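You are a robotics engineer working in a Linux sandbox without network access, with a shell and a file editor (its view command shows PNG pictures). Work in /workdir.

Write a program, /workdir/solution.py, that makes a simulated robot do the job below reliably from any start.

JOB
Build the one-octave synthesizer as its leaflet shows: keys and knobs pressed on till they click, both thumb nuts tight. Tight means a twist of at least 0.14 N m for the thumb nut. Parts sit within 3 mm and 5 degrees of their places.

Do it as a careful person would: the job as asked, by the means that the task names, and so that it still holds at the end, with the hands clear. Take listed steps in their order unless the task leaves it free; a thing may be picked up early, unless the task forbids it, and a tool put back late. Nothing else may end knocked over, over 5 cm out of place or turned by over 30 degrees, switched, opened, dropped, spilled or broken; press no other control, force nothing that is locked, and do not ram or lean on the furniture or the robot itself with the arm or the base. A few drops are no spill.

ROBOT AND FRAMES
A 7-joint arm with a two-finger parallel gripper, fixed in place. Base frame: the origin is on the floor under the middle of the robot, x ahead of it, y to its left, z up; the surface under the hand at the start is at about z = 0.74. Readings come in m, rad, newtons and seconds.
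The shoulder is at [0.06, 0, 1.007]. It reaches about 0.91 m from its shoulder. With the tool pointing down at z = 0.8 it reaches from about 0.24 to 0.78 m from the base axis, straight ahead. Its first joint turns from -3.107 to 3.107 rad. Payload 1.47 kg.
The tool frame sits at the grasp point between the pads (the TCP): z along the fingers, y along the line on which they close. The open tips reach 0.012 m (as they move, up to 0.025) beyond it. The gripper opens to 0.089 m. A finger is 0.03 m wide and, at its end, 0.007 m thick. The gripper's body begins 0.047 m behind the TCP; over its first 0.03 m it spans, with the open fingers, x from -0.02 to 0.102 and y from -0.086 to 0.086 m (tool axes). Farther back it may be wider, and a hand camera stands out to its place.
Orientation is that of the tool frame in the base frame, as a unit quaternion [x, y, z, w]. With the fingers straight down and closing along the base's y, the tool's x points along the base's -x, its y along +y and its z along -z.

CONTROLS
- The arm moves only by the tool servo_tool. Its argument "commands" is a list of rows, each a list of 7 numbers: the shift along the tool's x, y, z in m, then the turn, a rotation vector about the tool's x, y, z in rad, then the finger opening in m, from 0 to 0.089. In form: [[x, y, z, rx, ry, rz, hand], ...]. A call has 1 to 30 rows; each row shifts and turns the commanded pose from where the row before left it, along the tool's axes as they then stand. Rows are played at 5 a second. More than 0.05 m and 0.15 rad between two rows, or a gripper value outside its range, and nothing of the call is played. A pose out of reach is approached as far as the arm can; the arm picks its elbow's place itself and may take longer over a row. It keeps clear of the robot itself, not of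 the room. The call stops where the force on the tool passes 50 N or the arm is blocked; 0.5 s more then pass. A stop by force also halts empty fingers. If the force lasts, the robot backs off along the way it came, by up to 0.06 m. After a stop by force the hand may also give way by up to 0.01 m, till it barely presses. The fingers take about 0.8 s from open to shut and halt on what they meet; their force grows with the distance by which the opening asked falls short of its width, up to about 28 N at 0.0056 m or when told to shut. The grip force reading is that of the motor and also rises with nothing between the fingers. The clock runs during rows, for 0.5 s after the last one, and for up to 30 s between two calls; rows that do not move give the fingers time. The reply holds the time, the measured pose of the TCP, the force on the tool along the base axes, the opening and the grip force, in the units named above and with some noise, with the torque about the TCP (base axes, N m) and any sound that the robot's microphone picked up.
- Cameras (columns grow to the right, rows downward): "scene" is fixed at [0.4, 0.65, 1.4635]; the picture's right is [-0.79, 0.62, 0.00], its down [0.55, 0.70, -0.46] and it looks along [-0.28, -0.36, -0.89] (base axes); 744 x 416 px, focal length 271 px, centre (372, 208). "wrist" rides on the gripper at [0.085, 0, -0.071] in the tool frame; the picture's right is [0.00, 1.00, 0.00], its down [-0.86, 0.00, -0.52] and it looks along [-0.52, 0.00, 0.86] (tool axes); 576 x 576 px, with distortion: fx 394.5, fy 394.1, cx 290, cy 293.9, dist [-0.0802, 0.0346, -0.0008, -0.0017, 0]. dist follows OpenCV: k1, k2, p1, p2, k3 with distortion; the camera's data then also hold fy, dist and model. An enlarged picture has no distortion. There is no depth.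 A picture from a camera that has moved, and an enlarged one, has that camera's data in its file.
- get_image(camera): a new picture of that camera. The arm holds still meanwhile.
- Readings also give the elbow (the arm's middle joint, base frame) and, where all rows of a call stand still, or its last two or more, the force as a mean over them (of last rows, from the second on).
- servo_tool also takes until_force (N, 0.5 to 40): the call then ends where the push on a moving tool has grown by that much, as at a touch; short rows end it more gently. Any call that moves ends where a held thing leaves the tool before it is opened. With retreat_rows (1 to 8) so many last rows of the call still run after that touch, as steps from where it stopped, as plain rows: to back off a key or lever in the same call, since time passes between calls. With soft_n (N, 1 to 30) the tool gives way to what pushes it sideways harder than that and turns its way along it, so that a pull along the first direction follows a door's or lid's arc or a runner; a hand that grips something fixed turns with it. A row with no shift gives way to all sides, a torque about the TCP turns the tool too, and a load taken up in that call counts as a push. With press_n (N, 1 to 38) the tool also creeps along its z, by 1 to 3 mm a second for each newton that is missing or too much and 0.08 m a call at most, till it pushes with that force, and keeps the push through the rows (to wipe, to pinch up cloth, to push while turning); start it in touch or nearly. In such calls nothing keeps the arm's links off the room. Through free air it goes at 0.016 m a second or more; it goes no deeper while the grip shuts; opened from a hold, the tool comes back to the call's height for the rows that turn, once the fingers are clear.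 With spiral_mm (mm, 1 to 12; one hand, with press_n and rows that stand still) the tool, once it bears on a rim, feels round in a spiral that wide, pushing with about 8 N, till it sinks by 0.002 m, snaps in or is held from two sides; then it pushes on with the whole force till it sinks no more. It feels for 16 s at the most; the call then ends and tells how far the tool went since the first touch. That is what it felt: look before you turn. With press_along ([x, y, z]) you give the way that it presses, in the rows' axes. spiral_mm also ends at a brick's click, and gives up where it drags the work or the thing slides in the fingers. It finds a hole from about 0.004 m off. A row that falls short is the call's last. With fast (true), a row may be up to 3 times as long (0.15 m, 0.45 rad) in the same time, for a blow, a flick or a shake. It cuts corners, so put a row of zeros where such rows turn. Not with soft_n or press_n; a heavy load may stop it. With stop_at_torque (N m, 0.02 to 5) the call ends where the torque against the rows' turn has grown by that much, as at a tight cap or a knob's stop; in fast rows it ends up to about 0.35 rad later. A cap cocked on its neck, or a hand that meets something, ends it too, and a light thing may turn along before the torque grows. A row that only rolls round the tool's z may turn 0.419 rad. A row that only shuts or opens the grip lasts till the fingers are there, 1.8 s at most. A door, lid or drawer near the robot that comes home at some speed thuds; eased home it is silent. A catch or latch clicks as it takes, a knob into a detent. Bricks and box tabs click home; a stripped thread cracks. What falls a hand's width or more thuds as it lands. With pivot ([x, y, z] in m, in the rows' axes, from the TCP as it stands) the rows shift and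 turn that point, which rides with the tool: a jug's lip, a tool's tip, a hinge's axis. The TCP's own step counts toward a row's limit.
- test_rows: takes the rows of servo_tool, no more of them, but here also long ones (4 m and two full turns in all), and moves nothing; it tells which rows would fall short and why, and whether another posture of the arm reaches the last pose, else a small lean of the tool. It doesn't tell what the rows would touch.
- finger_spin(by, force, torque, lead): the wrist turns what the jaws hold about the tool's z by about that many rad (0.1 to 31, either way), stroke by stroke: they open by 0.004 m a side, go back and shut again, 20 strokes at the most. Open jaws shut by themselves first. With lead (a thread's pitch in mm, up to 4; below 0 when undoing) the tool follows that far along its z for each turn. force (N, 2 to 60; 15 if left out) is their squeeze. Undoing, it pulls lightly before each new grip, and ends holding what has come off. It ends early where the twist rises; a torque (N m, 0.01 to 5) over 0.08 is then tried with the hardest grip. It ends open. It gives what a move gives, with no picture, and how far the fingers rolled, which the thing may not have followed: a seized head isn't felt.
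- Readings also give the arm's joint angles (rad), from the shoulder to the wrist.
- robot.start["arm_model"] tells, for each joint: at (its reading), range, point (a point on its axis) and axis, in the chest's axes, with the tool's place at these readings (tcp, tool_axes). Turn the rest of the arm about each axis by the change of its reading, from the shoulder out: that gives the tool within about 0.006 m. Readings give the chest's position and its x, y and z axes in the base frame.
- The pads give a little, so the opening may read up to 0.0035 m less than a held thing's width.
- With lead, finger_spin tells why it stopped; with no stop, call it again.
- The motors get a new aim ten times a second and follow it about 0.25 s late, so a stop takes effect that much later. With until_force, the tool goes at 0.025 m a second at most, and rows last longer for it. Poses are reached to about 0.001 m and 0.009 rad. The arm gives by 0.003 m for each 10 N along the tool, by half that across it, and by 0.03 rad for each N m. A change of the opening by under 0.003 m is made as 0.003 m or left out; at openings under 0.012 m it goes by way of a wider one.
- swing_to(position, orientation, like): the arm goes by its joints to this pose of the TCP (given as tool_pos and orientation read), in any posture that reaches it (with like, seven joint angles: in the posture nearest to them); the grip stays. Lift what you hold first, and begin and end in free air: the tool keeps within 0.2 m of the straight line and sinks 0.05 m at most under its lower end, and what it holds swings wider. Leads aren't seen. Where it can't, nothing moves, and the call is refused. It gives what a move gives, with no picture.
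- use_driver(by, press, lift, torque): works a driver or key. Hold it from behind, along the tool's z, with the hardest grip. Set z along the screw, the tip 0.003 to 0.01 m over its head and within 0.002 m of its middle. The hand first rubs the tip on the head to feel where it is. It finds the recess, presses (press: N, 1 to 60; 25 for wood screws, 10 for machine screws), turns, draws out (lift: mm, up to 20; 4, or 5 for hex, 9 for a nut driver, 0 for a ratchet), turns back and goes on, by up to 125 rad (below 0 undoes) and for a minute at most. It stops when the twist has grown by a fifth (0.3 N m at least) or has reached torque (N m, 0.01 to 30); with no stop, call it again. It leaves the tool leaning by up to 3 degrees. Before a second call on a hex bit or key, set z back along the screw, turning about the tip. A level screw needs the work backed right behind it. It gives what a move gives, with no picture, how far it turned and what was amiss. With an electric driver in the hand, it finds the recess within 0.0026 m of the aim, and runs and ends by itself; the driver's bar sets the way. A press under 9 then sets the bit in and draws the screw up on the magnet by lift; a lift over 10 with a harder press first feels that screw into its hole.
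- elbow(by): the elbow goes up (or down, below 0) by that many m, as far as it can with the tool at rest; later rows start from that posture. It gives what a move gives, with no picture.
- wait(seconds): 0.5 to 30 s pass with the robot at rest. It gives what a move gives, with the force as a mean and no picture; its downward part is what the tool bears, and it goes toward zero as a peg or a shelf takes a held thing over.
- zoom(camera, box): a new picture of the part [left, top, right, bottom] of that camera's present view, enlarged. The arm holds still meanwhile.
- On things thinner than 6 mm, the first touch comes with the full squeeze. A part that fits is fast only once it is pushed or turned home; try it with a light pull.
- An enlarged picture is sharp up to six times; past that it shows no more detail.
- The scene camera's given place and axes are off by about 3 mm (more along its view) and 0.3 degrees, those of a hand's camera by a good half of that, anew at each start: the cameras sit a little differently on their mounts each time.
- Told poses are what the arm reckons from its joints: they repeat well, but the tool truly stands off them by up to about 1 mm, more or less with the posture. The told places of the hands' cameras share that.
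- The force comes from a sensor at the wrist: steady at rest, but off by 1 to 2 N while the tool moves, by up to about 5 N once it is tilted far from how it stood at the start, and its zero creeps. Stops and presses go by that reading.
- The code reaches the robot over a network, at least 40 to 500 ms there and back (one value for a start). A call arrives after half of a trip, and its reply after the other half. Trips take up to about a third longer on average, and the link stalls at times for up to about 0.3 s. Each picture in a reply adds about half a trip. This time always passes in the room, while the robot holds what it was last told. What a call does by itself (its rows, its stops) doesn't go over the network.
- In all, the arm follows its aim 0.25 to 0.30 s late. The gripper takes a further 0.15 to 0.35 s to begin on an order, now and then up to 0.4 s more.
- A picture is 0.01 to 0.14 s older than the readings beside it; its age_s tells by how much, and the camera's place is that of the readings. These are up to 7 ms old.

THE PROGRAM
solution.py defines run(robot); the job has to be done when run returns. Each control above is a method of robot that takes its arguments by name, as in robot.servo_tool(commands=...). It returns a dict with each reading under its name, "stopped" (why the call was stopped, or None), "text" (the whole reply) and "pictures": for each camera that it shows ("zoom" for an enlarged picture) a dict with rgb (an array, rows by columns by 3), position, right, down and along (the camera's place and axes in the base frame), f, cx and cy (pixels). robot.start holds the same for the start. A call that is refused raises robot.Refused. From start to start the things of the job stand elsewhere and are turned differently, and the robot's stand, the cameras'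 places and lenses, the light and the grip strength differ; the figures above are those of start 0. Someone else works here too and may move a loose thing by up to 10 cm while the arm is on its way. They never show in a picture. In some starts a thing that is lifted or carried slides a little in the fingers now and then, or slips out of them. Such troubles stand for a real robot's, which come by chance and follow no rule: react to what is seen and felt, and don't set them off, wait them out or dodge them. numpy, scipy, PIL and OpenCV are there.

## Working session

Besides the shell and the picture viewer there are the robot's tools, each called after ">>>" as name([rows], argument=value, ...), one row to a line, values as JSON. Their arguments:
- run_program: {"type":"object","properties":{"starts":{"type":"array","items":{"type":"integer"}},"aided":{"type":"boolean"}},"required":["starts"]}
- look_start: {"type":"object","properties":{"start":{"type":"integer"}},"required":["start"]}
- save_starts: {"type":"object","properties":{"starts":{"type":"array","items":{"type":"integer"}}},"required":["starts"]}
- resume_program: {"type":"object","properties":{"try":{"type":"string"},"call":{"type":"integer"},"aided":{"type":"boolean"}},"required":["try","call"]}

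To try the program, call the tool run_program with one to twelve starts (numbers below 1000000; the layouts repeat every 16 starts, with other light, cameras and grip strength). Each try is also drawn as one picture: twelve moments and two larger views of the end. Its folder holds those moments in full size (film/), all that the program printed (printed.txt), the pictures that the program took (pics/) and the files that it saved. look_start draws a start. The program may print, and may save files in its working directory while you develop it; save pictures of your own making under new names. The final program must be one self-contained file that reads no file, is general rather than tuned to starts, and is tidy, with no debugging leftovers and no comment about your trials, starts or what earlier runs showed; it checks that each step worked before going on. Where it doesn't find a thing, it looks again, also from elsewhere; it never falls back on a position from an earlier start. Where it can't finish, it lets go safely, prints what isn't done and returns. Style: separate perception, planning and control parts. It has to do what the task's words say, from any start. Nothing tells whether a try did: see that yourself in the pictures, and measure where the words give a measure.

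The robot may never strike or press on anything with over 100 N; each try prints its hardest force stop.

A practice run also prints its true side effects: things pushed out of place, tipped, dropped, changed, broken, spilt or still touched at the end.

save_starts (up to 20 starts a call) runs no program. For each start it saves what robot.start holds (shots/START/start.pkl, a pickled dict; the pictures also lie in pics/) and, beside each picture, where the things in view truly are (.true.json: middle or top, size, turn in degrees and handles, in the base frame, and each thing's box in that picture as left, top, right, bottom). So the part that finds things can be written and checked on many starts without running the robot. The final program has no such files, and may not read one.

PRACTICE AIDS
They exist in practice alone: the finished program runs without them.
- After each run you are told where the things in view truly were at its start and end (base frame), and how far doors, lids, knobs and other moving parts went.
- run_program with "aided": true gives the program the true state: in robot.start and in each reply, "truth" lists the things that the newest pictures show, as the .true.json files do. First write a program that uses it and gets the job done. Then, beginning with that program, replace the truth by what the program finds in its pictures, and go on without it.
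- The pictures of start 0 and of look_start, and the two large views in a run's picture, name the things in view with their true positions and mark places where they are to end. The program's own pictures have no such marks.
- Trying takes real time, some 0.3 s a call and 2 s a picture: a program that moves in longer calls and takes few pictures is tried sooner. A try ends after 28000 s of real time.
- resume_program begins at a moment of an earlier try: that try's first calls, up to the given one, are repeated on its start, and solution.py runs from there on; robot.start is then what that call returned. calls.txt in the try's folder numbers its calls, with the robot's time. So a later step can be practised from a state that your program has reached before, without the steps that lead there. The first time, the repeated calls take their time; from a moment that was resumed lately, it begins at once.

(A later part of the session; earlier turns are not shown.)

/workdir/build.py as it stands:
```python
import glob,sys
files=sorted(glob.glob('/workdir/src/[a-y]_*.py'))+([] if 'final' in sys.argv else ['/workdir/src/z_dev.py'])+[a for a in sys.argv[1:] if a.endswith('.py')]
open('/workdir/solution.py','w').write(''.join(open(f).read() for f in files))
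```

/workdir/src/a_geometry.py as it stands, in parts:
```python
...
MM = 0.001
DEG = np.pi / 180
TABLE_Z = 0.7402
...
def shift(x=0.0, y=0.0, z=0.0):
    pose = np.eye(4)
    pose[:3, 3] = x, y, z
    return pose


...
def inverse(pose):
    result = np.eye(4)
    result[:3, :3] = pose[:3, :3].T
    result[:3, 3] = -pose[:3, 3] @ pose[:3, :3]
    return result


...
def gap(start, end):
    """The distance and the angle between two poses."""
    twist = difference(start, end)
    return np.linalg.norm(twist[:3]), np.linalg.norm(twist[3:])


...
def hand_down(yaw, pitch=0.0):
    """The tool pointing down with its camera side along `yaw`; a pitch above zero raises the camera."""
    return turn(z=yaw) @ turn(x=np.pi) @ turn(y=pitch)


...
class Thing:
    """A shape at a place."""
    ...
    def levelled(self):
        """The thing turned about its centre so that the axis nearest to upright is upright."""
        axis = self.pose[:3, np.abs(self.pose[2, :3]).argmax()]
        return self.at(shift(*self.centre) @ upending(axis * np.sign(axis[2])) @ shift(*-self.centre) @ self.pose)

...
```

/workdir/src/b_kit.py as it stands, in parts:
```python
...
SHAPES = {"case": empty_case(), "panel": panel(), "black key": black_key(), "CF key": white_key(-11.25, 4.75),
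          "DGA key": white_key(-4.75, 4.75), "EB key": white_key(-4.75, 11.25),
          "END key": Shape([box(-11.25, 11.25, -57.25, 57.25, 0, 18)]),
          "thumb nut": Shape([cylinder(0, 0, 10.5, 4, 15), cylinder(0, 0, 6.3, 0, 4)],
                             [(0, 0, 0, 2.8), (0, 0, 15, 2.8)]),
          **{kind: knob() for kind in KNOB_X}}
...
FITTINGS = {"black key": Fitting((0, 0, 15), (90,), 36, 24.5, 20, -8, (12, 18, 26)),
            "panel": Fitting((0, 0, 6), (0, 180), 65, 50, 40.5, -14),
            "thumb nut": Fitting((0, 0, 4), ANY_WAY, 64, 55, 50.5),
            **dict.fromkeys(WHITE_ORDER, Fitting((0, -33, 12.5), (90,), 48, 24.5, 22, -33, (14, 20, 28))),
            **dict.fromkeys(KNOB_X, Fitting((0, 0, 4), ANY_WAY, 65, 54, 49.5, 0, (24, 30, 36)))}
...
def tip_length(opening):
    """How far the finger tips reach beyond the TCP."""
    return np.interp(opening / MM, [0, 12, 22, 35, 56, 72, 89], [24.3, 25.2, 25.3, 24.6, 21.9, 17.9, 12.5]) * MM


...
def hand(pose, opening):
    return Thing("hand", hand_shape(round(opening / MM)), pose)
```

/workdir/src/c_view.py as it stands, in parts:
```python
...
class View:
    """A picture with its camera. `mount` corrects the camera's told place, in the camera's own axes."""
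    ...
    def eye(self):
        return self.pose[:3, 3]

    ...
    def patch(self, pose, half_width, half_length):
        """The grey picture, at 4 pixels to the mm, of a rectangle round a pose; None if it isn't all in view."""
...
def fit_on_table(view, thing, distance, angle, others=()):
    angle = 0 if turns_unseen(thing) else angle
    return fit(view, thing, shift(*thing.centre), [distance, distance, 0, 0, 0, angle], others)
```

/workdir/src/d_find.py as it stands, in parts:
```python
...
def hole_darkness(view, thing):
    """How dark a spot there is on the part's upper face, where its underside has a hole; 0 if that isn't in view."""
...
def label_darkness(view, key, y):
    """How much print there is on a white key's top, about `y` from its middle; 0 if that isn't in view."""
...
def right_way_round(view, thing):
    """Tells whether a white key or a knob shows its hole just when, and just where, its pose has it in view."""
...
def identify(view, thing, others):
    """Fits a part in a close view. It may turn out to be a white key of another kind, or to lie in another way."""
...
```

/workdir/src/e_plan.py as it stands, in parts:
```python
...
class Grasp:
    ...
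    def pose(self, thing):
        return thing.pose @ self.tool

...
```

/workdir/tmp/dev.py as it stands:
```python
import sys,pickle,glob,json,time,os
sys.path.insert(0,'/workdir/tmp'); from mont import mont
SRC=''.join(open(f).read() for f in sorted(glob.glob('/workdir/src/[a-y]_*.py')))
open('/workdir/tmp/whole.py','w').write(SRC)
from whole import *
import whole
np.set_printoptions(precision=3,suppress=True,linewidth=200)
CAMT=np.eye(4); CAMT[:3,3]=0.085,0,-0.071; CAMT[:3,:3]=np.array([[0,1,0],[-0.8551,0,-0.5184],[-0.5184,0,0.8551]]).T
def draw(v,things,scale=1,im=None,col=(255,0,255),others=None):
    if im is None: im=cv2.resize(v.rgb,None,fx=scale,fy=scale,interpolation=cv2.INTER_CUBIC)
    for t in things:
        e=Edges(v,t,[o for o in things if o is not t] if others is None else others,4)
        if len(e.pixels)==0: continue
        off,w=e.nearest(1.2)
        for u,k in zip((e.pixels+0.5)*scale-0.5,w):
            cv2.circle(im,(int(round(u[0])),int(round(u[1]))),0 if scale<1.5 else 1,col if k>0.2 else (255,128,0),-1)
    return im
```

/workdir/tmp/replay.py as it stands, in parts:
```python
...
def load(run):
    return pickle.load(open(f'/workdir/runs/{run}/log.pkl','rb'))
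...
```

View /workdir/tmp/m.png

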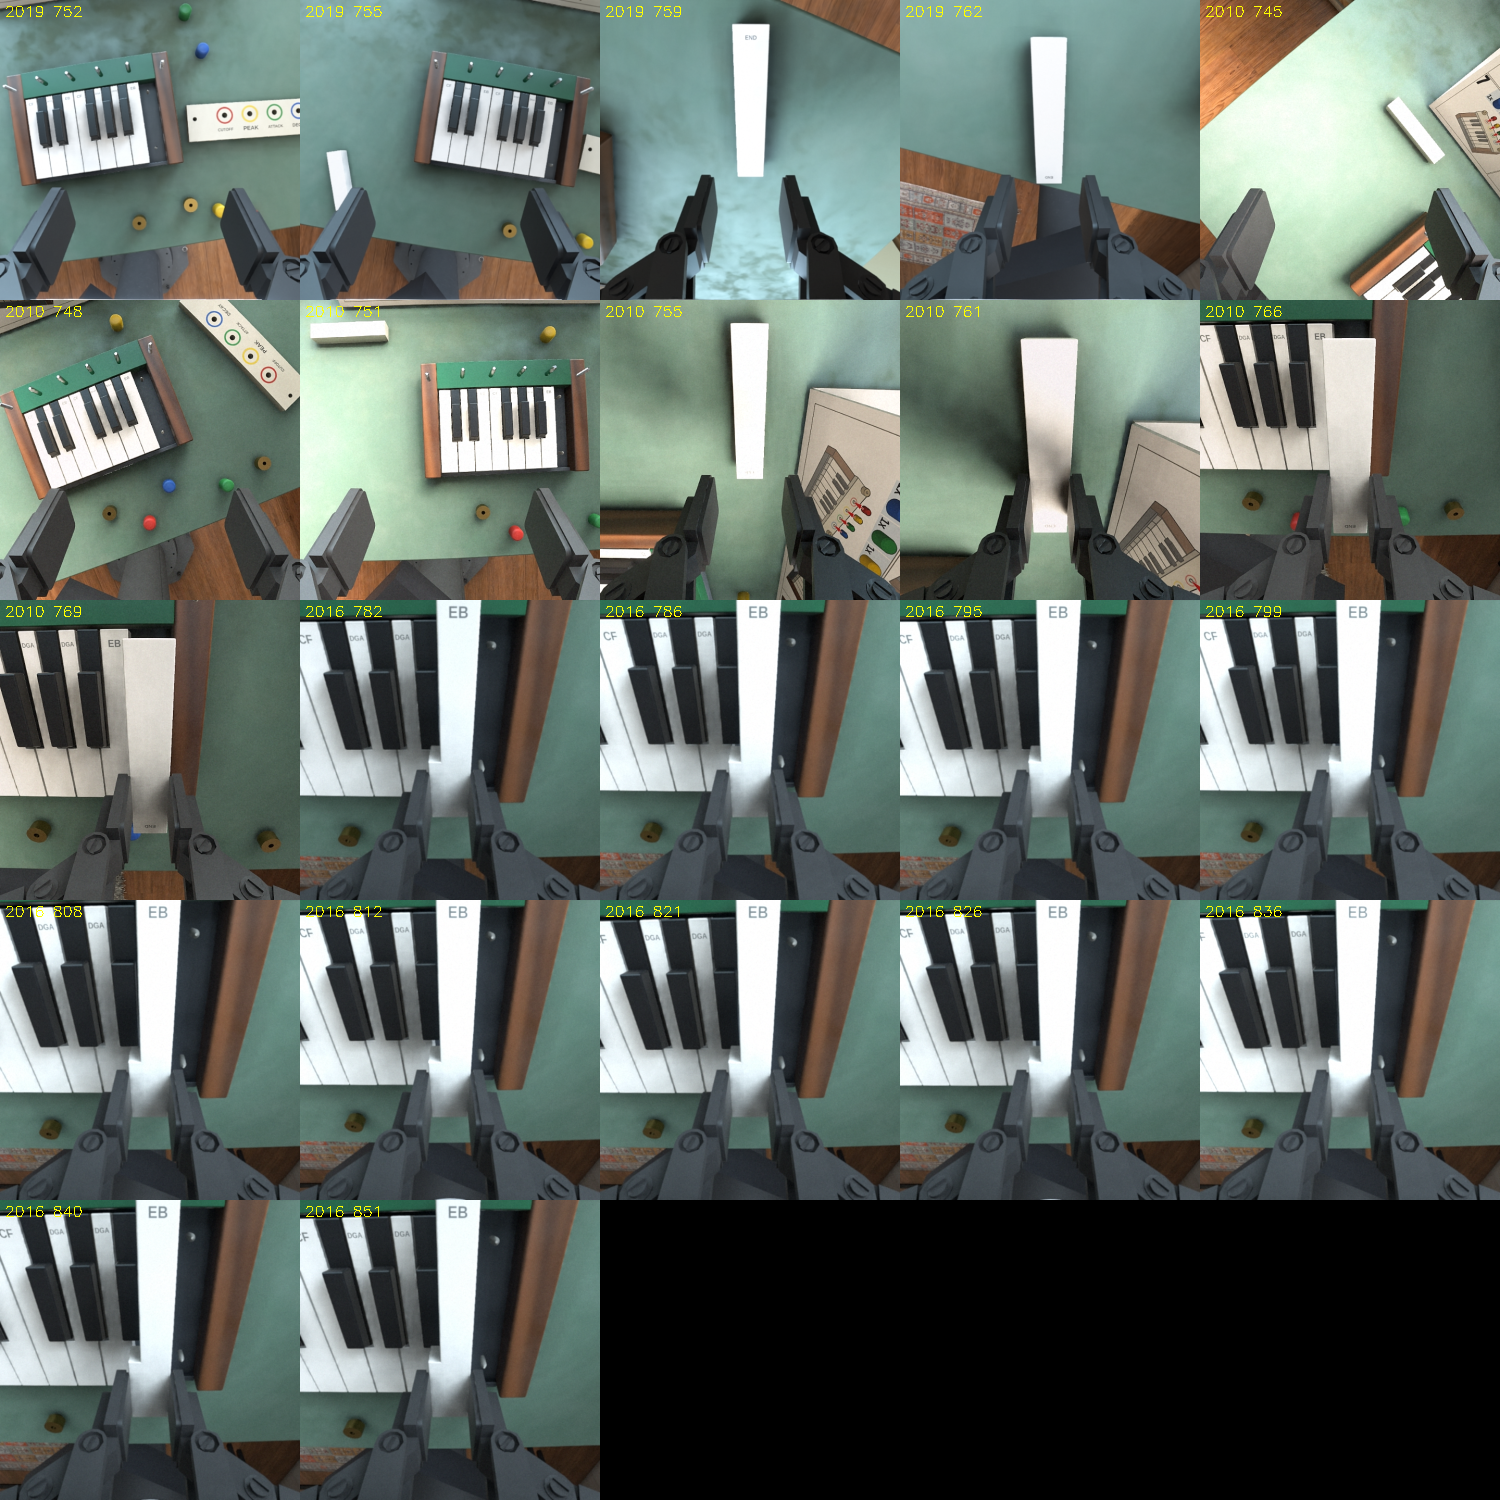

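```bash
cd /workdir && ls bak/src_029; cat bak/src_029/c_*.py
```

```text
a_geometry.py
b_kit.py
c_view.py
d_find.py
e_plan.py
f_control.py
g_job.py
z_dev.py
# ======================================================================================================
# Perception
# ======================================================================================================

class View:
    """A picture with its camera. `mount` corrects the camera's told place, in the camera's own axes."""

    def __init__(self, picture, mount):
        self.rgb = picture["rgb"]
        self.hand, self.load = None, []  # the hand and what it holds, where they stood for the picture
        self.size = np.array(self.rgb.shape[1::-1])
        axes = np.array([picture["right"], picture["down"], picture["along"]]).T
        self.told = shift(*picture["position"])
        self.told[:3, :3] = Rotation.from_matrix(axes).as_matrix()
        self.pose = self.told @ mount
        self.focal = np.array([picture["f"], picture.get("fy", picture["f"])])
        self.middle = np.array([picture["cx"], picture["cy"]])
        self.distortion = np.array(picture.get("dist", np.zeros(5)), float)

    @property
    def eye(self):
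        return self.pose[:3, 3]

    @property
    def pixels(self):
        return np.indices(self.size[::-1])[::-1].reshape(2, -1).T

    def project(self, points):
        local = (np.asarray(points) - self.eye) @ self.pose[:3, :3]
        depth = np.maximum(local[..., 2], 0.005)
        x, y = local[..., 0] / depth, local[..., 1] / depth
        k1, k2, p1, p2, _ = self.distortion
        square = np.minimum(x * x + y * y, 2.0)
        gain = 1 + k1 * square + k2 * square ** 2
        return np.stack([x * gain + 2 * p1 * x * y + p2 * (square + 2 * x * x),
                         y * gain + 2 * p2 * x * y + p1 * (square + 2 * y * y)], -1) * self.focal + self.middle

    def shows(self, points, border=2):
        pixels = self.project(points)
        return ((pixels > border) & (pixels < self.size - 1 - border)).all(-1)

    def locate(self, pixels, z):
        """The points at height z that these pixels show."""
        matrix = np.array([[self.focal[0], 0, self.middle[0]], [0, self.focal[1], self.middle[1]], [0, 0, 1]])
        flat = cv2.undistortPoints(np.array(pixels, float).reshape(-1, 1, 2), matrix, self.distortion)[:, 0]
        rays = np.c_[flat, np.ones(len(flat))] @ self.pose[:3, :3].T
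        return self.eye + rays * (z - self.eye[2]) / np.minimum(rays[:, 2:], -1e-3)

    def silhouette(self, things):
        mask = np.zeros(self.rgb.shape[:2], np.uint8)
        for thing in things:
            for solid in thing.shape.solids:
                corners = transform(thing.pose, solid.corners)
                if ((corners - self.eye) @ self.pose[:3, 2] > 0.01).all():
                    cv2.fillConvexPoly(mask, cv2.convexHull(np.int32(self.project(corners) * 16)), 1, shift=4)
        return mask > 0

    @cached_property
    def smooth(self):
        return cv2.GaussianBlur(self.rgb.astype(np.float32), (0, 0), 0.8)

    @cached_property
    def tint(self):
        """How much greener and how much warmer than the table each pixel is, whatever the light on it."""
        red, green, blue = cv2.GaussianBlur(np.log(np.float32(self.rgb) + 4), (0, 0), 1.0).transpose(2, 0, 1)
        tint = np.dstack([2 * green - red - blue, red - blue])
        pixels = np.indices(self.size // 8).reshape(2, -1).T * 8
        samples = tint[tuple(pixels.T[::-1])]
        near = np.linalg.norm(self.locate(pixels, TABLE_Z)[:, :2], axis=1) < 0.8
        greenish = near & (np.abs(samples - (0.35, -0.15)) < (0.2, 0.3)).all(1)
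        return tint - (np.median(samples[greenish], axis=0) if greenish.mean() > 0.03 else (0.32, -0.14))

    @cached_property
    def bare(self):
        """The pixels that have the colour of the table; in glare its green runs over, and it looks paler."""
        red, green, _ = self.smooth.transpose(2, 0, 1)
        pale = (green > 251) & (green > red + 2.5) & (self.tint[..., 0] < 0)
        return np.hypot(self.tint[..., 0] / np.where(pale, 0.22, 0.13), self.tint[..., 1] / 0.33) < 1

    @cached_property
    def clear(self):
        """The pixels that the hand leaves free."""
        return ~grow(self.silhouette([self.hand] if self.hand else []), 5)

    def patch(self, pose, half_width, half_length):
        """The grey picture, at 4 pixels to the mm, of a rectangle round a pose; None if it isn't all in view."""
        across, along = np.meshgrid(*[np.arange(-half, half + 0.1, 0.25) for half in (half_width, half_length)])
        points = transform(pose, np.stack([across, along, np.zeros_like(along)], -1) * MM)
        pixels = np.float32(self.project(points))
        if self.shows(points).all() and cv2.remap(np.uint8(self.clear), pixels, None, cv2.INTER_NEAREST).all():
            return cv2.remap(self.smooth, pixels, None, cv2.INTER_LINEAR).mean(2)
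        return None

    def change(self, earlier, z):
        """How much each pixel differs from an earlier picture from about the same place, whatever the exposure."""
        sources = np.float32(earlier.project(self.locate(self.pixels, z))).reshape(*self.size[::-1], 2)
        before = cv2.remap(earlier.smooth, sources, None, cv2.INTER_LINEAR, borderMode=cv2.BORDER_REPLICATE)
        before, now = np.log(before + 10), np.log(self.smooth + 10)
        now -= np.median((now - before)[self.clear], axis=0)
        return np.maximum(now - cv2.dilate(before, np.ones((5, 5))), cv2.erode(before, np.ones((5, 5))) - now).max(2)


def disc(radius):
    return cv2.getStructuringElement(cv2.MORPH_ELLIPSE, (2 * radius + 1, 2 * radius + 1))


def grow(mask, pixels):
    return cv2.dilate(np.uint8(mask), disc(pixels)) > 0


def shrink(mask, pixels):
    return ~grow(~mask, pixels)


class Edges:
    """The edges of a thing that a view should show, each with the picture's contrast across it."""

    def __init__(self, view, thing, others, span):
        shape = thing.shape
        sight = unit(transform(inverse(thing.pose), view.eye) - shape.points)
        facing_a, facing_b = (sight * shape.face_a).sum(1), (sight * shape.face_b).sum(1)
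        outline = facing_a * facing_b < 0
        index = np.nonzero(outline | ((facing_a > 0) & ~shape.rounded))[0]
        points = transform(thing.pose, shape.points[index])
        pixels = view.project(points)
        seen = view.shows(points, 4)
        seen[seen] = view.clear[tuple(np.int32(pixels[seen]).T[::-1])]
        for blocker in (thing, *others):
            seen[seen] = ~blocker.hides(points[seen], view.eye)
        index = index[seen]
        self.own, self.points, self.pixels = shape.points[index], points[seen], pixels[seen]
        self.outline = outline[index] | ((shape.face_a * shape.face_b).sum(1)[index] > 0.999)
        along = unit(view.project(transform(thing.pose, self.own + 0.1 * MM * shape.tangents[index])) - self.pixels)
        self.across = along[:, ::-1] * (-1, 1)
        self.rate = np.stack([((view.project(self.points + 0.1 * MM * axis) - self.pixels) * self.across).sum(1)
                              for axis in np.eye(3)], 1) / (0.1 * MM)
        self.offsets = np.arange(-span, span + 0.25, 0.5)
        self.contrast = self._contrast(view, along) if len(index) else np.zeros((0, len(self.offsets)))

    def _contrast(self, view, along):
        steps = np.r_[self.offsets[0] - 0.5, self.offsets, self.offsets[-1] + 0.5]
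        line = self.pixels[:, None] + steps[:, None] * self.across[:, None]
        colours = np.mean([cv2.remap(view.smooth, np.float32(line + side * along[:, None]), None, cv2.INTER_LINEAR,
                                     borderMode=cv2.BORDER_REPLICATE) for side in (-1.5, 0, 1.5)], axis=0)
        return np.linalg.norm(colours[:, 2:] - colours[:, :-2], axis=2)

    def sensitivity(self, frame):
        """By how many pixels each edge moves for a shift along, or a turn about, each axis of the frame."""
        axes = frame[:3, :3]
        return np.c_[self.rate @ axes, np.cross(self.points - frame[:3, 3], self.rate) @ axes]

    def ridges(self):
        """The strength, 0 to 1, of the contrast wherever it peaks."""
        peaks = self.contrast >= ndimage.maximum_filter1d(self.contrast, 5, axis=1)
        peaks[:, [0, -1]] = False
        return peaks * self.contrast ** 2 / (self.contrast ** 2 + 5.0 ** 2)

    def nearest(self, tolerance):
        """The offset and the strength of the best contrast peak near each edge."""
        ridges = self.ridges()
        merit = ridges * np.sqrt(self.contrast) * np.exp(-0.5 * (self.offsets / tolerance) ** 2)
        rows, best = np.arange(len(merit)), np.clip(merit.argmax(1), 1, len(self.offsets) - 2)
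        left, top, right = (self.contrast[rows, best + i] for i in (-1, 0, 1))
        between = np.clip(0.5 * (left - right) / np.minimum(left - 2 * top + right, -1e-6), -1, 1)
        offset = self.offsets[best] + 0.5 * between
        return offset, ridges[rows, best] / (1 + (offset / tolerance) ** 2) ** 2


@dataclass
class Fit:
    thing: Thing
    support: float  # the share of its edges that the picture confirms


def best_twist(view, thing, frame, reach, others):
    """Searches the whole reach for the twist that puts most edges on contrast."""
    leverage = Edges(view, thing, others, 1).sensitivity(frame)
    if len(leverage) < 6:
        return np.zeros(6)
    extent = np.percentile(np.abs(leverage), 90, axis=0) * reach
    edges = Edges(view, thing, others, int(min(np.linalg.norm(extent) + 4, 120)))
    step = 1.5
    while np.prod(2 * (counts := np.int32(extent / step + 0.5)) + 1.0) > 25000:
        step *= 1.1
    grid = np.stack(np.meshgrid(*[np.arange(-n, n + 1) / max(n, 1) for n in counts]), -1).reshape(-1, 6)
    blur = max(1.2, 0.6 * step)
    some = slice(None, None, 1 + len(leverage) // 200)
    merit = np.minimum(1, 5 * blur * ndimage.gaussian_filter1d(edges.ridges()[some], 2 * blur, axis=1))
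    merit *= np.where(edges.outline[some], 1, 0.5)[:, None]
    columns = np.float32(grid * reach) @ np.float32(2 * leverage[some].T) + len(edges.offsets) / 2
    columns = np.clip(np.int32(columns), 0, len(edges.offsets) - 1)
    score = merit[np.arange(len(merit)), columns].mean(1) - 0.02 * (grid ** 2).sum(1)
    return grid[score.argmax()] * reach


def refine(views, thing, frame, reach, others=(), twist=np.zeros(6)):
    """Draws the thing on to the nearest edges in all the views, starting from a twist in the frame's axes."""
    def moved():
        return thing.at(trued(frame @ nudge(twist) @ inverse(frame) @ thing.pose))

    for tolerance in (3.0, 2.0, 1.2, 1.2):
        found = [edges for view in views if (edges := Edges(view, moved(), others, 6)).outline.sum() >= 6]
        if not found:
            return Fit(thing, 0.0)
        offset, weight = np.hstack([edges.nearest(tolerance) for edges in found])
        rates = np.vstack([edges.sensitivity(shift(*frame[:3, :3] @ twist[:3]) @ frame) for edges in found]) * reach
        trust = weight * min(1, 100 * len(found) / len(weight))
        share = np.divide(twist, reach, out=np.zeros(6), where=reach > 0)
        twist = twist + reach * np.linalg.solve(rates.T @ (rates * trust[:, None]) + 4 * np.eye(6),
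                                                rates.T @ (trust * offset) - 4 * share)
    return Fit(moved(), float(np.mean(weight > 0.2)))


def fit(view, thing, frame, reach, others=()):
    """Moves the thing on to its edges in the picture, by about `reach` at most along and about the frame's axes."""
    reach = np.asarray(reach, float)
    return refine([view], thing, frame, reach, others, best_twist(view, thing, frame, reach, others))


def turns_unseen(thing):
    """Tells whether the thing looks the same however it is turned on the table."""
    return thing.kind in ROUND and abs(thing.pose[2, 2]) > 0.9


def fit_on_table(view, thing, distance, angle, others=()):
    angle = 0 if turns_unseen(thing) else angle
    return fit(view, thing, shift(*thing.centre), [distance, distance, 0, 0, 0, angle], others)
```

```bash
cd /workdir && rm -rf bak/src_036 && cp -r src bak/src_036 && cp bak/src_029/[a-y]_*.py src/ && printf '\n\n' >> src/d_find.py && cat src/[a-y]_*.py | md5sum && sed -n 90,165p src/d_find.py && grep -n "def look" -A14 src/f_control.py && grep -n "LOOKING_GAP =\|def short_of" -A3 src/*.py
```

```text
e4d103610c087a9b6aa535aa68604e26  -


def hole_darkness(view, thing):
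    """How dark a spot there is on the part's upper face, where its underside has a hole; 0 if that isn't in view."""
    y, half_length = (0, 6.5) if thing.kind in ROUND else (-41, 10)
    patch = view.patch(thing.pose @ shift(0, y * MM, thing.shape.high[2] * (thing.pose[2, 2] > 0)), 6.5, half_length)
    if patch is None:
        return 0.0
    patch = np.log(cv2.GaussianBlur(patch, (0, 0), 4) + 10)
    return float(cv2.morphologyEx(patch, cv2.MORPH_BLACKHAT, np.ones((35, 35)))[14:-14, 16:-16].max())


def label_darkness(view, key, y):
    """How much print there is on a white key's top, about `y` from its middle; 0 if that isn't in view."""
    patch = view.patch(key.pose @ shift(0, y * MM, key.shape.high[2]), 8, 4.5)
    if patch is None:
        return 0.0
    patch = cv2.GaussianBlur(patch, (0, 0), 2)
    return float(np.percentile(cv2.morphologyEx(patch, cv2.MORPH_BLACKHAT, np.ones((21, 21))), 95))


def right_way_round(view, thing):
    """Tells whether a white key or a knob shows its hole just when, and just where, its pose has it in view."""
    if thing.kind in WHITE_ORDER and abs(thing.pose[2, 2]) > 0.8:
        return (hole_darkness(view, thing) > 0.2) == (thing.pose[2, 2] < 0)
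    if thing.kind not in KNOB_X:
        return True
    radius = int(0.004 * view.focal[0] / np.linalg.norm(view.eye - thing.centre)) + 1
    darkness = cv2.morphologyEx(np.log(view.smooth.max(2) + 10), cv2.MORPH_BLACKHAT, disc(radius))
    _, depth, _, spot = cv2.minMaxLoc(darkness * (shrink(view.silhouette([thing]), 2 * radius // 3) & view.clear))
    facing = unit(thing.centre - view.eye) @ thing.pose[:3, 2]
    if depth < 0.3:
        return facing < 0.5
    return facing > 0 and np.linalg.norm(view.project(thing.pose[:3, 3]) - spot) < 1.2 * radius


def by_its_rings(views, thing):
    """Of the four poses in which the panel has the same outline, the one that the colours of its rings speak for."""
    circle = cylinder(0, 9, 11.7, 12, 13).corners[:24]

    def evidence(twin):
        total = 0.0
        for view, (kind, x) in product(views, KNOB_X.items()):
            points = transform(twin.pose, circle + (x * MM, 0, 0))
            if unit(view.eye - points[0]) @ twin.pose[:3, 2] > 0.1:
                pixels = tuple(np.int32(view.project(points[view.shows(points)]) + 0.5).T[::-1])
                colour = (view.tint[pixels] - TINTS["grey"]) @ unit(np.subtract(TINTS[kind], TINTS["grey"]))
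                total += (colour - 0.2)[view.clear[pixels]].sum()
        return total

    centre = shift(*thing.shape.centre)
    twins = [thing.at(thing.pose @ centre @ turn(*axis * np.pi) @ inverse(centre)) for axis in np.eye(3)]
    return max([thing, *twins], key=evidence) if thing.kind == "panel" else thing


def colour_fits(view, thing):
    """Tells whether the picture has the thing's colour where the thing should be."""
    inside = shrink(view.silhouette([thing]), 1) & view.clear
    around = grow(inside, 20) & ~grow(inside, 6) & view.bare
    around = around if around.sum() > 50 else view.bare
    if inside.sum() < 10 or not around.any():
        return False
    tint = np.median(view.tint[inside], axis=0)
    brightness = np.log(np.percentile(view.smooth[inside].max(1), 70) / np.median(view.smooth[around].max(1)))
    nearest = min(TINTS, key=lambda name: np.linalg.norm(tint - TINTS[name]))
    if nearest in ("thumb nut", "yellow knob") and thing.upright:
        if hole_darkness(view, thing) > 0.2 or tint[1] < 0.6:
            nearest = "thumb nut"
        elif brightness > 0.3:
            nearest = "yellow knob"
    if thing.kind in ROUND:
        return nearest == thing.kind
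    return nearest == "grey" and {"black key": brightness < 0.45, "case": True}.get(thing.kind, brightness > -0.05)


def is_gone(view, thing):
147:    def look(self):
148-        """A picture from the wrist."""
149-        self._note(self.robot.wait(seconds=0.5))
150-        view = View(self.robot.get_image(camera="wrist")["pictures"]["wrist"], self.mount)
151-        self.looks += 1  # the camera's told place on the tool is averaged over all pictures
152-        self.camera = self.camera @ nudge(difference(self.camera, inverse(self.pose) @ view.told) / self.looks)
153-        view.hand = hand(view.told @ inverse(self.camera), max(self.width, 0.0))
154-        view.load = carried(view.hand.pose, 0.0, self.held)[1:]
155-        return view
156-
157-
src/e_plan.py:7:LOOKING_GAP = 0.04  # the opening at which the fingers leave a part in plain view
src/e_plan.py-8-
src/e_plan.py-9-
src/e_plan.py-10-class Kinematics:
--
src/e_plan.py:138:def short_of(tool):
src/e_plan.py-139-    """The pose from which a part is looked at before it is taken."""
src/e_plan.py-140-    return lifted(tool, 0.022) @ shift(z=-0.028)
src/e_plan.py-141-
```

```bash
cd /workdir && sed -n 150,290p src/e_plan.py
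```

```text
def level_directions(thing):
    """The headings along which the hand can lie with its pads flat on the thing."""
    if turns_unseen(thing):
        return np.arange(12) * 30 * DEG
    flattest = thing.pose[:3, np.argmin(np.abs(thing.pose[2, :3]) - [0, 0.1, 0])]
    return heading(flattest) + np.arange(4) * 90 * DEG


def fitting_grasps(thing):
    """The grasps with which an upright part can go straight on to the case."""
    fitting = FITTINGS[thing.kind]
    place = thing.pose @ shift(*np.array(fitting.pinch) * MM)
    return [grasp for yaw in fitting.yaws for grasp in pinch(thing, place @ hand_down(yaw * DEG), cost=0)]


def next_rests(thing):
    """The axes of a part that may point up after its next quarter turn on the way to upright."""
    x, y, z = np.eye(3)
    if thing.kind in WHITE_ORDER:  # too long to be held by its ends, it goes by way of standing on its head
        return [z if abs(thing.pose[2, 1]) > 0.9 else y]
    if thing.pose[2, 2] > -0.9:
        return [z]
    return [x, -x, y, -y] if thing.kind in ROUND else [x, -x]


def righting_grasps(thing):
    """The grasps with which a quarter turn about the pads' line brings a part nearer to upright."""
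    # A round part is taken more squarely, and tips the last bit by itself.
    ways = ((1, -12), (1, -17)) if thing.kind in ROUND else ((1, -25), (1, -30), (-1, 60), (-1, 55))
    grasps = []
    for up, (side, pitch) in product(next_rests(thing), ways):
        level = unit(thing.pose[:3, :3] @ up * (1, 1, 0))
        hold = hand_down(heading(side * level), pitch * DEG)
        # A long part is held some way from the end on which it stands, or is going to stand.
        height, depth = (max(0.0, 0.5 * np.ptp(thing.corners @ axis) - 0.035) for axis in (UP, level))
        height += 0.002 + FINGER_HALF_WIDTH * abs(hold[2, 0])
        depth += (thing.corners @ level).min() - 0.001 + FINGER_HALF_WIDTH * abs(hold[:3, 0] @ level)
        tips = thing.centre + level * (depth - thing.centre @ level)
        grasps += pinch(thing, shift(*tips[:2], TABLE_Z + height) @ hold, cost=1 + (side < 0) * 0.3, up=up)
    return grasps


def panel_grasps(thing):
    """The grasps with the pads flat on a panel that leans, lies on the case or stands on a long edge.

    Held by its faces, it is set down on a slant, so that it tips on to its underside.
    """
    grasps = []
    by_edges = product([0], (-0.004, -0.001, 0.002), [0], [0])
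    by_faces = product((90, -90), (0.012, 0.017), (0, 15, -15, 30, -30), (0, 25, -25))
    for roll, height, lean, pitch in (*by_edges, *by_faces):
        side = turn(x=roll * DEG)
        frame = thing.pose @ shift(*thing.shape.centre) @ side @ shift(z=height)
        if 0.45 < frame[2, 2] <= (frame @ turn(x=lean * DEG))[2, 2]:
            for offset, yaw in product(np.arange(-6, 7) * 0.01, (0, np.pi)):
                tips = frame @ shift(offset) @ turn(x=lean * DEG) @ hand_down(yaw, pitch * DEG)
                cost = 10 * abs(offset) + 60 * height - abs(roll) / 200 + abs(lean) / 25 + abs(pitch) / 50
                grasps += pinch(thing, tips, cost=cost, up=unit(UP + 0.84 * side[:3, 2]), skew=(lean * DEG, 0, 0))
    return grasps


def moving_grasps(thing):
    """The grasps with which a part can be carried to another spot on the table, lying about as it does."""
    level, grasps = thing.levelled(), []
    for yaw in level_directions(level):
        along = turn(z=yaw)[:3, 0]
        half = np.ptp(level.corners @ along) / 2
        spare = np.clip(half - FINGER_HALF_WIDTH, 0, 0.06)
        utmost = 0.008 if thing.kind in ROUND else min(half + FINGER_HALF_WIDTH - 0.009, 0.06)
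        offsets = np.linspace(-utmost, utmost, 13 if spare else 5)
        ways = [(offset, 0, depth) for offset in offsets for depth in (0.002, 0.005, 0.008, 0.0115, 0.015, 0.02)]
        if spare > 0.01 and thing.grounded and thing.kind != "panel":
            ways += product((0, spare, -spare), (15, -15, 30, -30, 42, -42), [0.002])
        for (offset, skew, depth), pitch in product(ways, (0, 15, -15, 30, 40, 50, 58)):
            hold = hand_down(yaw + skew * DEG, pitch * DEG)
            tips = thing.centre + offset * along + FINGER_HALF_WIDTH * hold[2, 0] * unit(hold[:3, 0] * (1, 1, 0))
            near = thing.points[np.abs((thing.points - thing.centre) @ along - offset) < FINGER_HALF_WIDTH, 2]
            if near.min() + depth < near.max() - 0.005 and (depth < 0.006 or abs(pitch) < 20):
                tips[2] = near.min() + depth + FINGER_HALF_WIDTH * abs(hold[2, 0])
                cost = (2 + abs(pitch) / 50 + abs(skew) / 10 + 100 * (depth - 0.002)
                        + 5 * abs(offset) + 100 * max(0, abs(offset) - spare))
                up = level.pose[2, :3]
                if not thing.grounded:  # the closing pads square it up by themselves
                    line = hold[:3, 1] @ thing.pose[:3, :3]
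                    up = unit(up - line * (up @ line))
                grasps += pinch(thing, shift(*tips) @ hold, cost=cost, up=up, skew=skew * DEG * up)
    return grasps


def touches(thing):
    """The ways to set the shut fingers on top of a part, near its middle."""
    grasps = []
    ways = product(level_directions(thing), (0, 0.01, -0.01), (0, 0.005, -0.005), (0, 15, -15))
    for yaw, along, across, lean in ways:
        tips = shift(*thing.centre) @ turn(z=yaw) @ shift(along, across) @ turn(x=lean * DEG) @ hand_down(0)
        x, y, z = transform(inverse(tips), thing.points).T
        under = (np.abs(x) < FINGER_HALF_WIDTH) & (np.abs(y) < 0.007)
        if under.any():
            tool = inverse(thing.pose) @ tips @ shift(z=z[under].min() - tip_length(0.0))
            grasps.append(Grasp(tool, 0.0, thing.shape.centre, 50 * abs(along) + 100 * abs(across) + abs(lean) / 15))
    return grasps


class Planner:
    """Chooses grasps, spots on the table and ways through the air."""

    def __init__(self, kinematics, camera):
        self.kinematics, self.camera = kinematics, camera
        self.failed = []  # poses of the tool that the arm turned out not to reach
        self.crowded = []  # places where nothing more should be laid down

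    def posture(self, tool, obstacles):
        """Joint angles for a pose, if there are any that keep the forearm off the obstacles."""
        if any(np.less(gap(tool, pose), (0.06, 0.2)).all() for pose in self.failed):
            return None
        joints = self.kinematics.solve(tool)
        return joints if joints is not None and self._arm_is_free(joints, obstacles) else None

    def _accessible(self, tool, obstacles):
        """Tells whether the arm gets to a pose near the table, and to those on its way there."""
        return all(self.posture(shift(z=z) @ pose, obstacles) is not None
                   for pose, z in ((tool, 0), (tool, 0.06), (short_of(tool), 0), (short_of(tool), 0.03)))

    def _arm_is_free(self, joints, obstacles):
        pivots = self.kinematics.forward(joints)[1]
        forearm = np.linspace(pivots[3], pivots[5], 6)
        return forearm[:, 2].min() > TABLE_Z + 0.09 and all(thing.distance(forearm) > 0.07 for thing in obstacles)

    def _awkwardness(self, tool):
        """How far the wrist has to turn for a pose, 0 to 1."""
        return abs(wrap(self.kinematics.bearing(tool[:3, 3]) - heading(tool[:3, 1]) - np.pi / 2)) / np.pi

    @staticmethod
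    def has_room(thing, grasp, obstacles, room):
        """Tells whether the open hand keeps off the obstacles on its way to a grasp."""
        tool = grasp.pose(thing)
        hands = (hand(tool, grasp.opening), hand(lifted(tool, 0.024), grasp.opening),
                 hand(short_of(tool), max(grasp.opening, LOOKING_GAP)))
        return all(clearance([one], obstacles + [STAND], 0.01) > room for one in hands)

    def _first_feasible(self, thing, grasps, obstacles, room):
```

```bash
cd /workdir/tmp && cat > fv.py <<'E'
"""view(run,n,width): a View from a final run's saved picture"""
from dev import *
def view(run,n,width=0.04,mount=np.eye(4)):
    f=f'/workdir/runs/{run}/pics/{n:03d}_wrist'
    d=json.load(open(f+'.json')); d['rgb']=cv2.imread(f+'.png')[...,::-1].copy()
    v=View(d,mount); v.hand=hand(v.told@inverse(CAMT),width); return v
E
sed -n 20,75p ../src/b_kit.py; grep -n "^def identify" -A22 ../src/d_find.py; grep -n "^def pinch" -A28 ../src/e_plan.py; sed -n 186,232p ../src/a_geometry.py
```

```text
    cap = Solid(rectangle(-6, 6, -35.75, 13.3), rectangle(-5.2, 5.2, -31.75, 13.3), 18, 28)
    return Shape([box(-6, 6, -35.75, 35.75, 0, 18), cap])


def knob():
    solids = [cylinder(0, 0, 9.6, 0, 14.8, top_radius=9.6), cylinder(0, 0, 9.5, 14.8, 17.8, top_radius=7.2)]
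    return Shape(solids, [(0, 0, 0, 3)])


def panel():
    rings = [(x, 9, 12, radius) for x in KNOB_X.values() for radius in (4, 10.5, 13)]
    return Shape([box(-117.5, 117.5, -28, 28, 0, 12)], rings + [(x, 6, 12, 3.1) for x in STUD_X], spacing=3)


def empty_case():
    walls = [box(-117.5, -95.5, -109.5, 50.5, 0, 35), box(95.5, 117.5, -109.5, 50.5, 0, 35),
             box(-95.4, 95.4, 14, 50.5, 0, 35), box(-95.4, 95.4, -109.5, -104.5, 0, 22),
             box(-95.4, 95.4, -104.5, 14, 0, 16)]
    pins = [cylinder(x, y, 2, 16, 25) for xs, ys in ((WHITE_X, (0, -83)), (BLACK_X, (0, -48)))
            for x in xs for y in ys]
    posts = [cylinder(x, 30, 3, 35, 58) for x in KNOB_X.values()] + [cylinder(x, 27, 2.5, 35, 57) for x in STUD_X]
    return Shape(walls + pins + posts, spacing=3)


SHAPES = {"case": empty_case(), "panel": panel(), "black key": black_key(), "CF key": white_key(-11.25, 4.75),
          "DGA key": white_key(-4.75, 4.75), "EB key": white_key(-4.75, 11.25),
          "END key": Shape([box(-11.25, 11.25, -57.25, 57.25, 0, 18)]),
          "thumb nut": Shape([cylinder(0, 0, 10.5, 4, 15), cylinder(0, 0, 6.3, 0, 4)],
                             [(0, 0, 0, 2.8), (0, 0, 15, 2.8)]),
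          **{kind: knob() for kind in KNOB_X}}
# The room that the leaflet takes up; it leans back from the line y = 0.
LEAFLET = Shape([Solid(rectangle(-211, 211, -9, 200), rectangle(-232, 232, 147, 200), 0, 270)], spacing=12)


@dataclass(frozen=True)
class Fitting:
    """How a kind of part is held and put on. Heights are those of its underside above the table, in mm."""
    pinch: tuple  # where the finger tips hold it, in its own frame
    yaws: tuple  # the directions of the camera side in that frame, in degrees
    hover: float  # just clear of everything under it
    engaged: float  # it only gets this low with its holes on their pins
    release: float
    press_y: float = 0  # where it is pressed, from its middle
    forces: tuple = ()  # the pushes to try until it clicks


ANY_WAY = tuple(range(90, 450, 30))
FITTINGS = {"black key": Fitting((0, 0, 15), (90,), 36, 24.5, 20, -8, (12, 18, 26)),
            "panel": Fitting((0, 0, 6), (0, 180), 65, 50, 40.5, -14),
            "thumb nut": Fitting((0, 0, 4), ANY_WAY, 64, 55, 50.5),
            **dict.fromkeys(WHITE_ORDER, Fitting((0, -33, 12.5), (90,), 48, 24.5, 22, -33, (14, 20, 28))),
            **dict.fromkeys(KNOB_X, Fitting((0, 0, 4), ANY_WAY, 65, 54, 49.5, 0, (24, 30, 36)))}


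@dataclass(frozen=True)
class Step:
174:def identify(view, thing, others):
175-    """Fits a part in a close view. It may turn out to be a white key of another kind, or to lie in another way."""
176-    def tried(guess):
177-        if guess.grounded:
178-            result = fit_on_table(view, guess, 0.01, 8 * DEG, others)
179-        else:
180-            result = fit(view, guess, shift(*guess.centre), [0.004, 0.004, 0.003, 0.06, 0.06, 0.06], others)
181-        doubtful = guess.grounded and not right_way_round(view, result.thing)
182-        return Fit(guess, 0.0) if doubtful else Fit(by_its_rings([view], result.thing), result.support)
183-
184-    expected = tried(thing)
185-    if expected.support > 0.9 or not thing.grounded or thing.kind == "panel":
186-        return expected
187-    kinds = sorted(set(WHITE_ORDER)) if thing.kind in WHITE_ORDER else [thing.kind]
188-    along = heading(thing.pose[:3, 1]) - np.pi / 2
189-    rivals = [tried(lying(model, *thing.centre[:2], along + yaw * DEG)) for kind in kinds for model in rests(kind, True)
190-              for yaw in ([0] if turns_unseen(model) else range(0, 360, 20 if kind in ROUND else 180))]
191-    rival = max(rivals, key=lambda result: result.support + 0.05 * (result.thing.kind == thing.kind))
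192-    return rival if rival.support > max(expected.support + 0.08, 0.7) else expected
193-
194-
195-class Relief:
196-    """The heights of the things on the table."""
119:def pinch(thing, tips, **details):
120-    """The grasp whose finger tips are at this pose, centred on what lies between the pads."""
121-    x, y, z = transform(inverse(tips), thing.points).T
122-    between = (np.abs(x) < FINGER_HALF_WIDTH) & (z < 0)
123-    if not between.any() or (width := np.ptp(y[between])) > 0.078:
124-        return []
125-    if thing.kind in ROUND:  # the pads touch it only along its middle, and it pops out if that is near their rim
126-        x, _, z = transform(inverse(tips) @ thing.pose, np.outer((4, 9, 14.8), UP) * MM).T
127-        if np.maximum(np.abs(x) - FINGER_HALF_WIDTH, z).min() > -0.003:
128-            return []
129-    tool = tips @ shift(0, y[between].min() + width / 2, -tip_length(width))
130-    return [Grasp(inverse(thing.pose) @ tool, width, thing.shape.points[between].mean(0), **details)]
131-
132-
133-def lifted(tool, height):
134-    """The pose from which the fingers come down to a grasp, in the plane of their pads."""
135-    return shift(*height * unit(UP - tool[:3, 1] * tool[2, 1])) @ tool
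136-
137-
138-def short_of(tool):
139-    """The pose from which a part is looked at before it is taken."""
140-    return lifted(tool, 0.022) @ shift(z=-0.028)
141-
142-
143-def unrolled(tool):
144-    """The pose turned about the finger tips so that the pads are upright."""
145-    tips = tool @ shift(z=tip_length(0.0))
146-    line = unit(tips[:3, 1] * (1, 1, 0)) @ tips[:3, :3]
147-    return tips @ turn(*np.cross((0, 1, 0), line)) @ shift(z=-tip_length(0.0))
        return np.c_[points, np.tile(np.r_[unit(end - start), face_a, face_b, rounded], (count, 1))]


@dataclass(eq=False)
class Thing:
    """A shape at a place."""
    kind: str
    shape: Shape
    pose: np.ndarray
    evidence: float = 0.0  # that it points the way its pose says, where its shape doesn't tell

    @property
    def centre(self):
        return transform(self.pose, self.shape.centre)

    @property
    def corners(self):
        return transform(self.pose, self.shape.corners)

    @property
    def points(self):
        return transform(self.pose, self.shape.points)

    @property
    def upright(self):
        return self.pose[2, 2] > 0.97

    @property
    def grounded(self):
        """Tells whether it lies on the table, rather than on or against something."""
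        return np.abs(self.pose[2, :3]).max() > np.cos(6.5 * DEG) and self.corners[:, 2].min() < TABLE_Z + 3 * MM

    def at(self, pose):
        return replace(self, pose=pose)

    def moved(self, offset):
        return self.at(shift(*offset) @ self.pose)

    def levelled(self):
        """The thing turned about its centre so that the axis nearest to upright is upright."""
        axis = self.pose[:3, np.abs(self.pose[2, :3]).argmax()]
        return self.at(shift(*self.centre) @ upending(axis * np.sign(axis[2])) @ shift(*-self.centre) @ self.pose)

    def hides(self, points, eye):
        """Tells for each point whether its line of sight passes through the thing."""
        points, eye = (transform(inverse(self.pose), place) for place in (points, eye))
        hidden = np.zeros(len(points), bool)
```

```bash
cd /workdir/tmp && cat > t60.py <<'E'
from fv import *
ims=[]
for run,n in (('037_start2019',759),('037_start2019',762),('030_start2010',755)):
    v=view(run,n)
    f=FITTINGS['END key']
    G=shift(*np.array(f.pinch)*MM)@hand_down(90*DEG)@shift(z=-tip_length(0.0225))
    tool=shift(z=-0.022)@v.hand.pose@shift(z=0.028)
    P=tool@inverse(G); P[2,3]=TABLE_Z
    t=Thing('END key',SHAPES['END key'],P).levelled()
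    r=fit_on_table(v,t,0.01,8*DEG)
    print(run,n,r.support,[round(label_darkness(v,r.thing,y),1) for y in (50,-50)], r.thing.pose[:3,3])
    for y in (50,-50):
        p=v.patch(r.thing.pose@shift(0,y*MM,0.018),8,4.5); print(y,None if p is None else (p.min(),p.max()))
    ims.append(draw(v,[r.thing])[0:400,150:420])
    r2=identify(v,t,[]); print(r2.thing.kind,r2.support,right_way_round(v,r.thing),hole_darkness(v,r.thing),gap(r2.thing.pose,t.pose))
cv2.imwrite('m.png',np.hstack(ims)[...,::-1])
E
python3 t60.py
```

```text
037_start2019 759 1.0 [32.5, 0.4] [0.168 0.428 0.74 ]
50 (np.float32(185.9598), np.float32(254.99763))
-50 (np.float32(254.02403), np.float32(254.99843))
END key 1.0 True 0.000751495361328125 (np.float64(0.001149601029424527), np.float64(0.004773449065541372))
037_start2019 762 0.9454545454545454 [0.4, 35.5] [0.163 0.426 0.74 ]
50 (np.float32(252.23773), np.float32(254.34857))
-50 (np.float32(179.83765), np.float32(246.27911))
END key 0.9454545454545454 True 0.045004844665527344 (np.float64(0.008428535911050474), np.float64(0.004156496438133997))
030_start2010 755 0.8970588235294118 [161.6, 1.7] [0.399 0.531 0.74 ]
50 (np.float32(76.66546), np.float32(254.94768))
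-50 (np.float32(248.8184), np.float32(254.98987))
END key 0.8970588235294118 True 0.0032210350036621094 (np.float64(0.003681363306285874), np.float64(0.003510573863954225))
```

View /workdir/tmp/m.png

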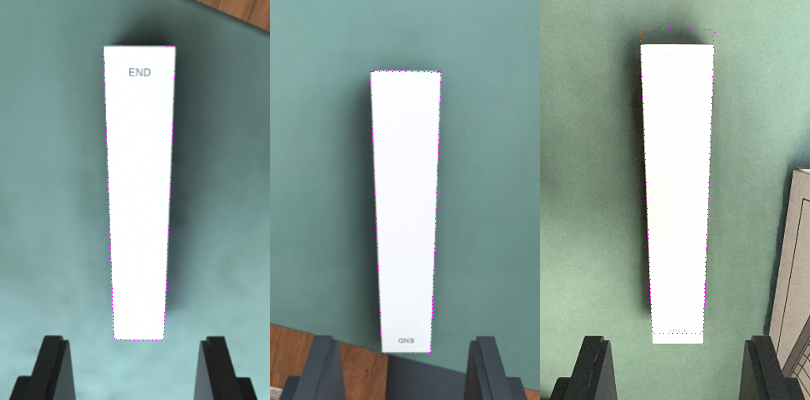

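```bash
cd /workdir && cat src/z_dev.py | sed -n 1,80p && python3 build.py
```

```text
# ---------------------------------------------------------------- development only
import sys as _sys, pickle as _pickle, time as _time, traceback as _tb
_LOG = []
def _fmt(x):
    if isinstance(x, Thing): return f"<{x.kind} {np.round(x.centre*1000,1)} up{np.round(x.pose[2,:3],2)} y{heading(x.pose[:3,1])/DEG:.1f}>"
    if isinstance(x, Grasp): return f"<w{x.width*1000:.1f} o{x.opening*1000:.0f} c{x.cost:.2f} k{np.linalg.norm(x.skew)/DEG:.0f}>"
    if isinstance(x, Step): return x.name
    return ''
class _Rec:
    def __init__(s, robot):
        s._r = robot; s.start = robot.start; s.Refused = robot.Refused; s.n = 0
        _LOG.append(('start', {}, s._strip(robot.start)))
    def _strip(s, r):
        r = dict(r); r.pop('text', None)
        if 'pictures' in r: r['pictures'] = {k: {a: b for a, b in p.items() if a != 'rgb'} for k, p in r['pictures'].items()}
        return r
    def __getattr__(s, name):
        def call(**k):
            try: r = getattr(s._r, name)(**k)
            except s._r.Refused as e:
                _LOG.append((name, k, str(e))); print('      REFUSED', name, str(e)[:200]); raise
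            _LOG.append((name, k, s._strip(r))); s.n += 1
            if r.get('stopped') or r.get('heard'):
                print(f"      #{s.n} {name} t{r.get('t')} z{r['tool_pos'][2]*1000-740.2:.1f} F{r['ft_force']} w{r['width']}", (r.get('stopped') or '')[:45], r.get('heard') or '')
            return r
        return call
def _trace(cls, name):
    f = getattr(cls, name)
    def g(self, *a, **k):
        print(f"  {name} #{_REC.n}", *[_fmt(x) for x in a]); return f(self, *a, **k)
    setattr(cls, name, g)
for _n in ('find_case','calibrate_camera','survey','pick','put_down','lower_into_place','press_home','tighten','slide_free','recover','take_stock'):
    _trace(Job, _n)
_DUMP = []
def _pt(t): return (t.kind, len(t.shape.solids), t.pose, [s.drawing for s in t.shape.solids] if t.kind == 'leaflet' else None)
def _pv(v): return dict(n=v.n, mount=inverse(v.told) @ v.pose, hand=v.hand.pose, opening=v.opening)
_look = Arm.look
def _look2(self):
    v = _look(self); v.n = _REC.n; v.opening = max(self.width, 0); return v
Arm.look = _look2
_up = World.update
def _up2(w, views, needed, caution):
    before = [_pt(t) for t in w.loose]; lost = w.lost; case = _pt(w.case); t0 = _time.process_time()
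    _up(w, views, needed, caution)
    if not any(d['who'] == 'table' for d in _DUMP): _DUMP.append(dict(who='table', n=0, table={k: v for k, v in w.table.__dict__.items()}))
    _DUMP.append(dict(n=_REC.n, who='stock', views=[_pv(v) for v in views], before=before, loose=[_pt(t) for t in w.loose], fixtures=[_pt(t) for t in w.fixtures], needed=needed, lost=lost, case=case, portraits=[_pv(p) for p in w.portraits]))
    got = Counter(t.kind for t in w.loose)
    print('    stock', len(views), 'views; missing', dict(needed - got), 'extra', dict(got - needed), 'lost', lost, '->', w.lost, 'odd', [_fmt(t) for t in w.loose if not (t.grounded and (t.upright or t.kind == 'black key'))], 'cpu %.0f' % (_time.process_time() - t0))
World.update = _up2
_fl = World._search
def _fl2(w, views):
    f = sorted(_fl(w, views), key=lambda r: -r.support); print('    search', [round(r.support, 2) for r in f[:4]], _fmt(f[0].thing) if f else ''); return f
World._search = _fl2
_fit = fit
def fit(view, thing, frame, reach, others=()):
    r = _fit(view, thing, frame, reach, others)
    f = _sys._getframe(1)
    while f.f_code.co_name in ('fit_on_table', '<genexpr>', '<listcomp>', 'tried'): f = f.f_back
    who = f.f_code.co_name
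    if who not in ('things', 'is_gone', 'identify') and not (who == 'see_held' and not np.any(reach)): _note_fit(who, view, thing, r, frame, reach, others)
    return r
def _note_fit(who, view, thing, r, frame, reach, others):
    d = difference(frame, r.thing.pose @ inverse(thing.pose) @ frame)
    print(f"    fit #{_REC.n} {who} {r.thing.kind} s{r.support:.2f} mm{np.round(d[:3]*1000,1)} deg{np.round(d[3:]/DEG,1)}")
    _DUMP.append(dict(n=_REC.n, who=who, view=_pv(view), thing=_pt(thing), out=_pt(r.thing), support=r.support, frame=frame, reach=reach, others=[_pt(o) for o in others]))
_id = identify
def identify(view, thing, others):
    r = _id(view, thing, others); _note_fit('inspect', view, thing, r, shift(*thing.centre), None, others); return r
_us = Job.underside
def _us2(self):
    r = _us(self); p = inverse(self.world.case.pose) @ self.arm.pose @ self.arm.held.pose; s = STEPS[self.done]
    print(f"    at #{_REC.n} off{np.round(p[:2,3]*1000-s.place[:2],1)} z{r.min():.1f}..{r.max():.1f}"); return r
Job.underside = _us2
_ld = label_darkness
def label_darkness(*a):
    r = _ld(*a); print('    label', a[2], r); return r
_KEEP = False
_run = run
```

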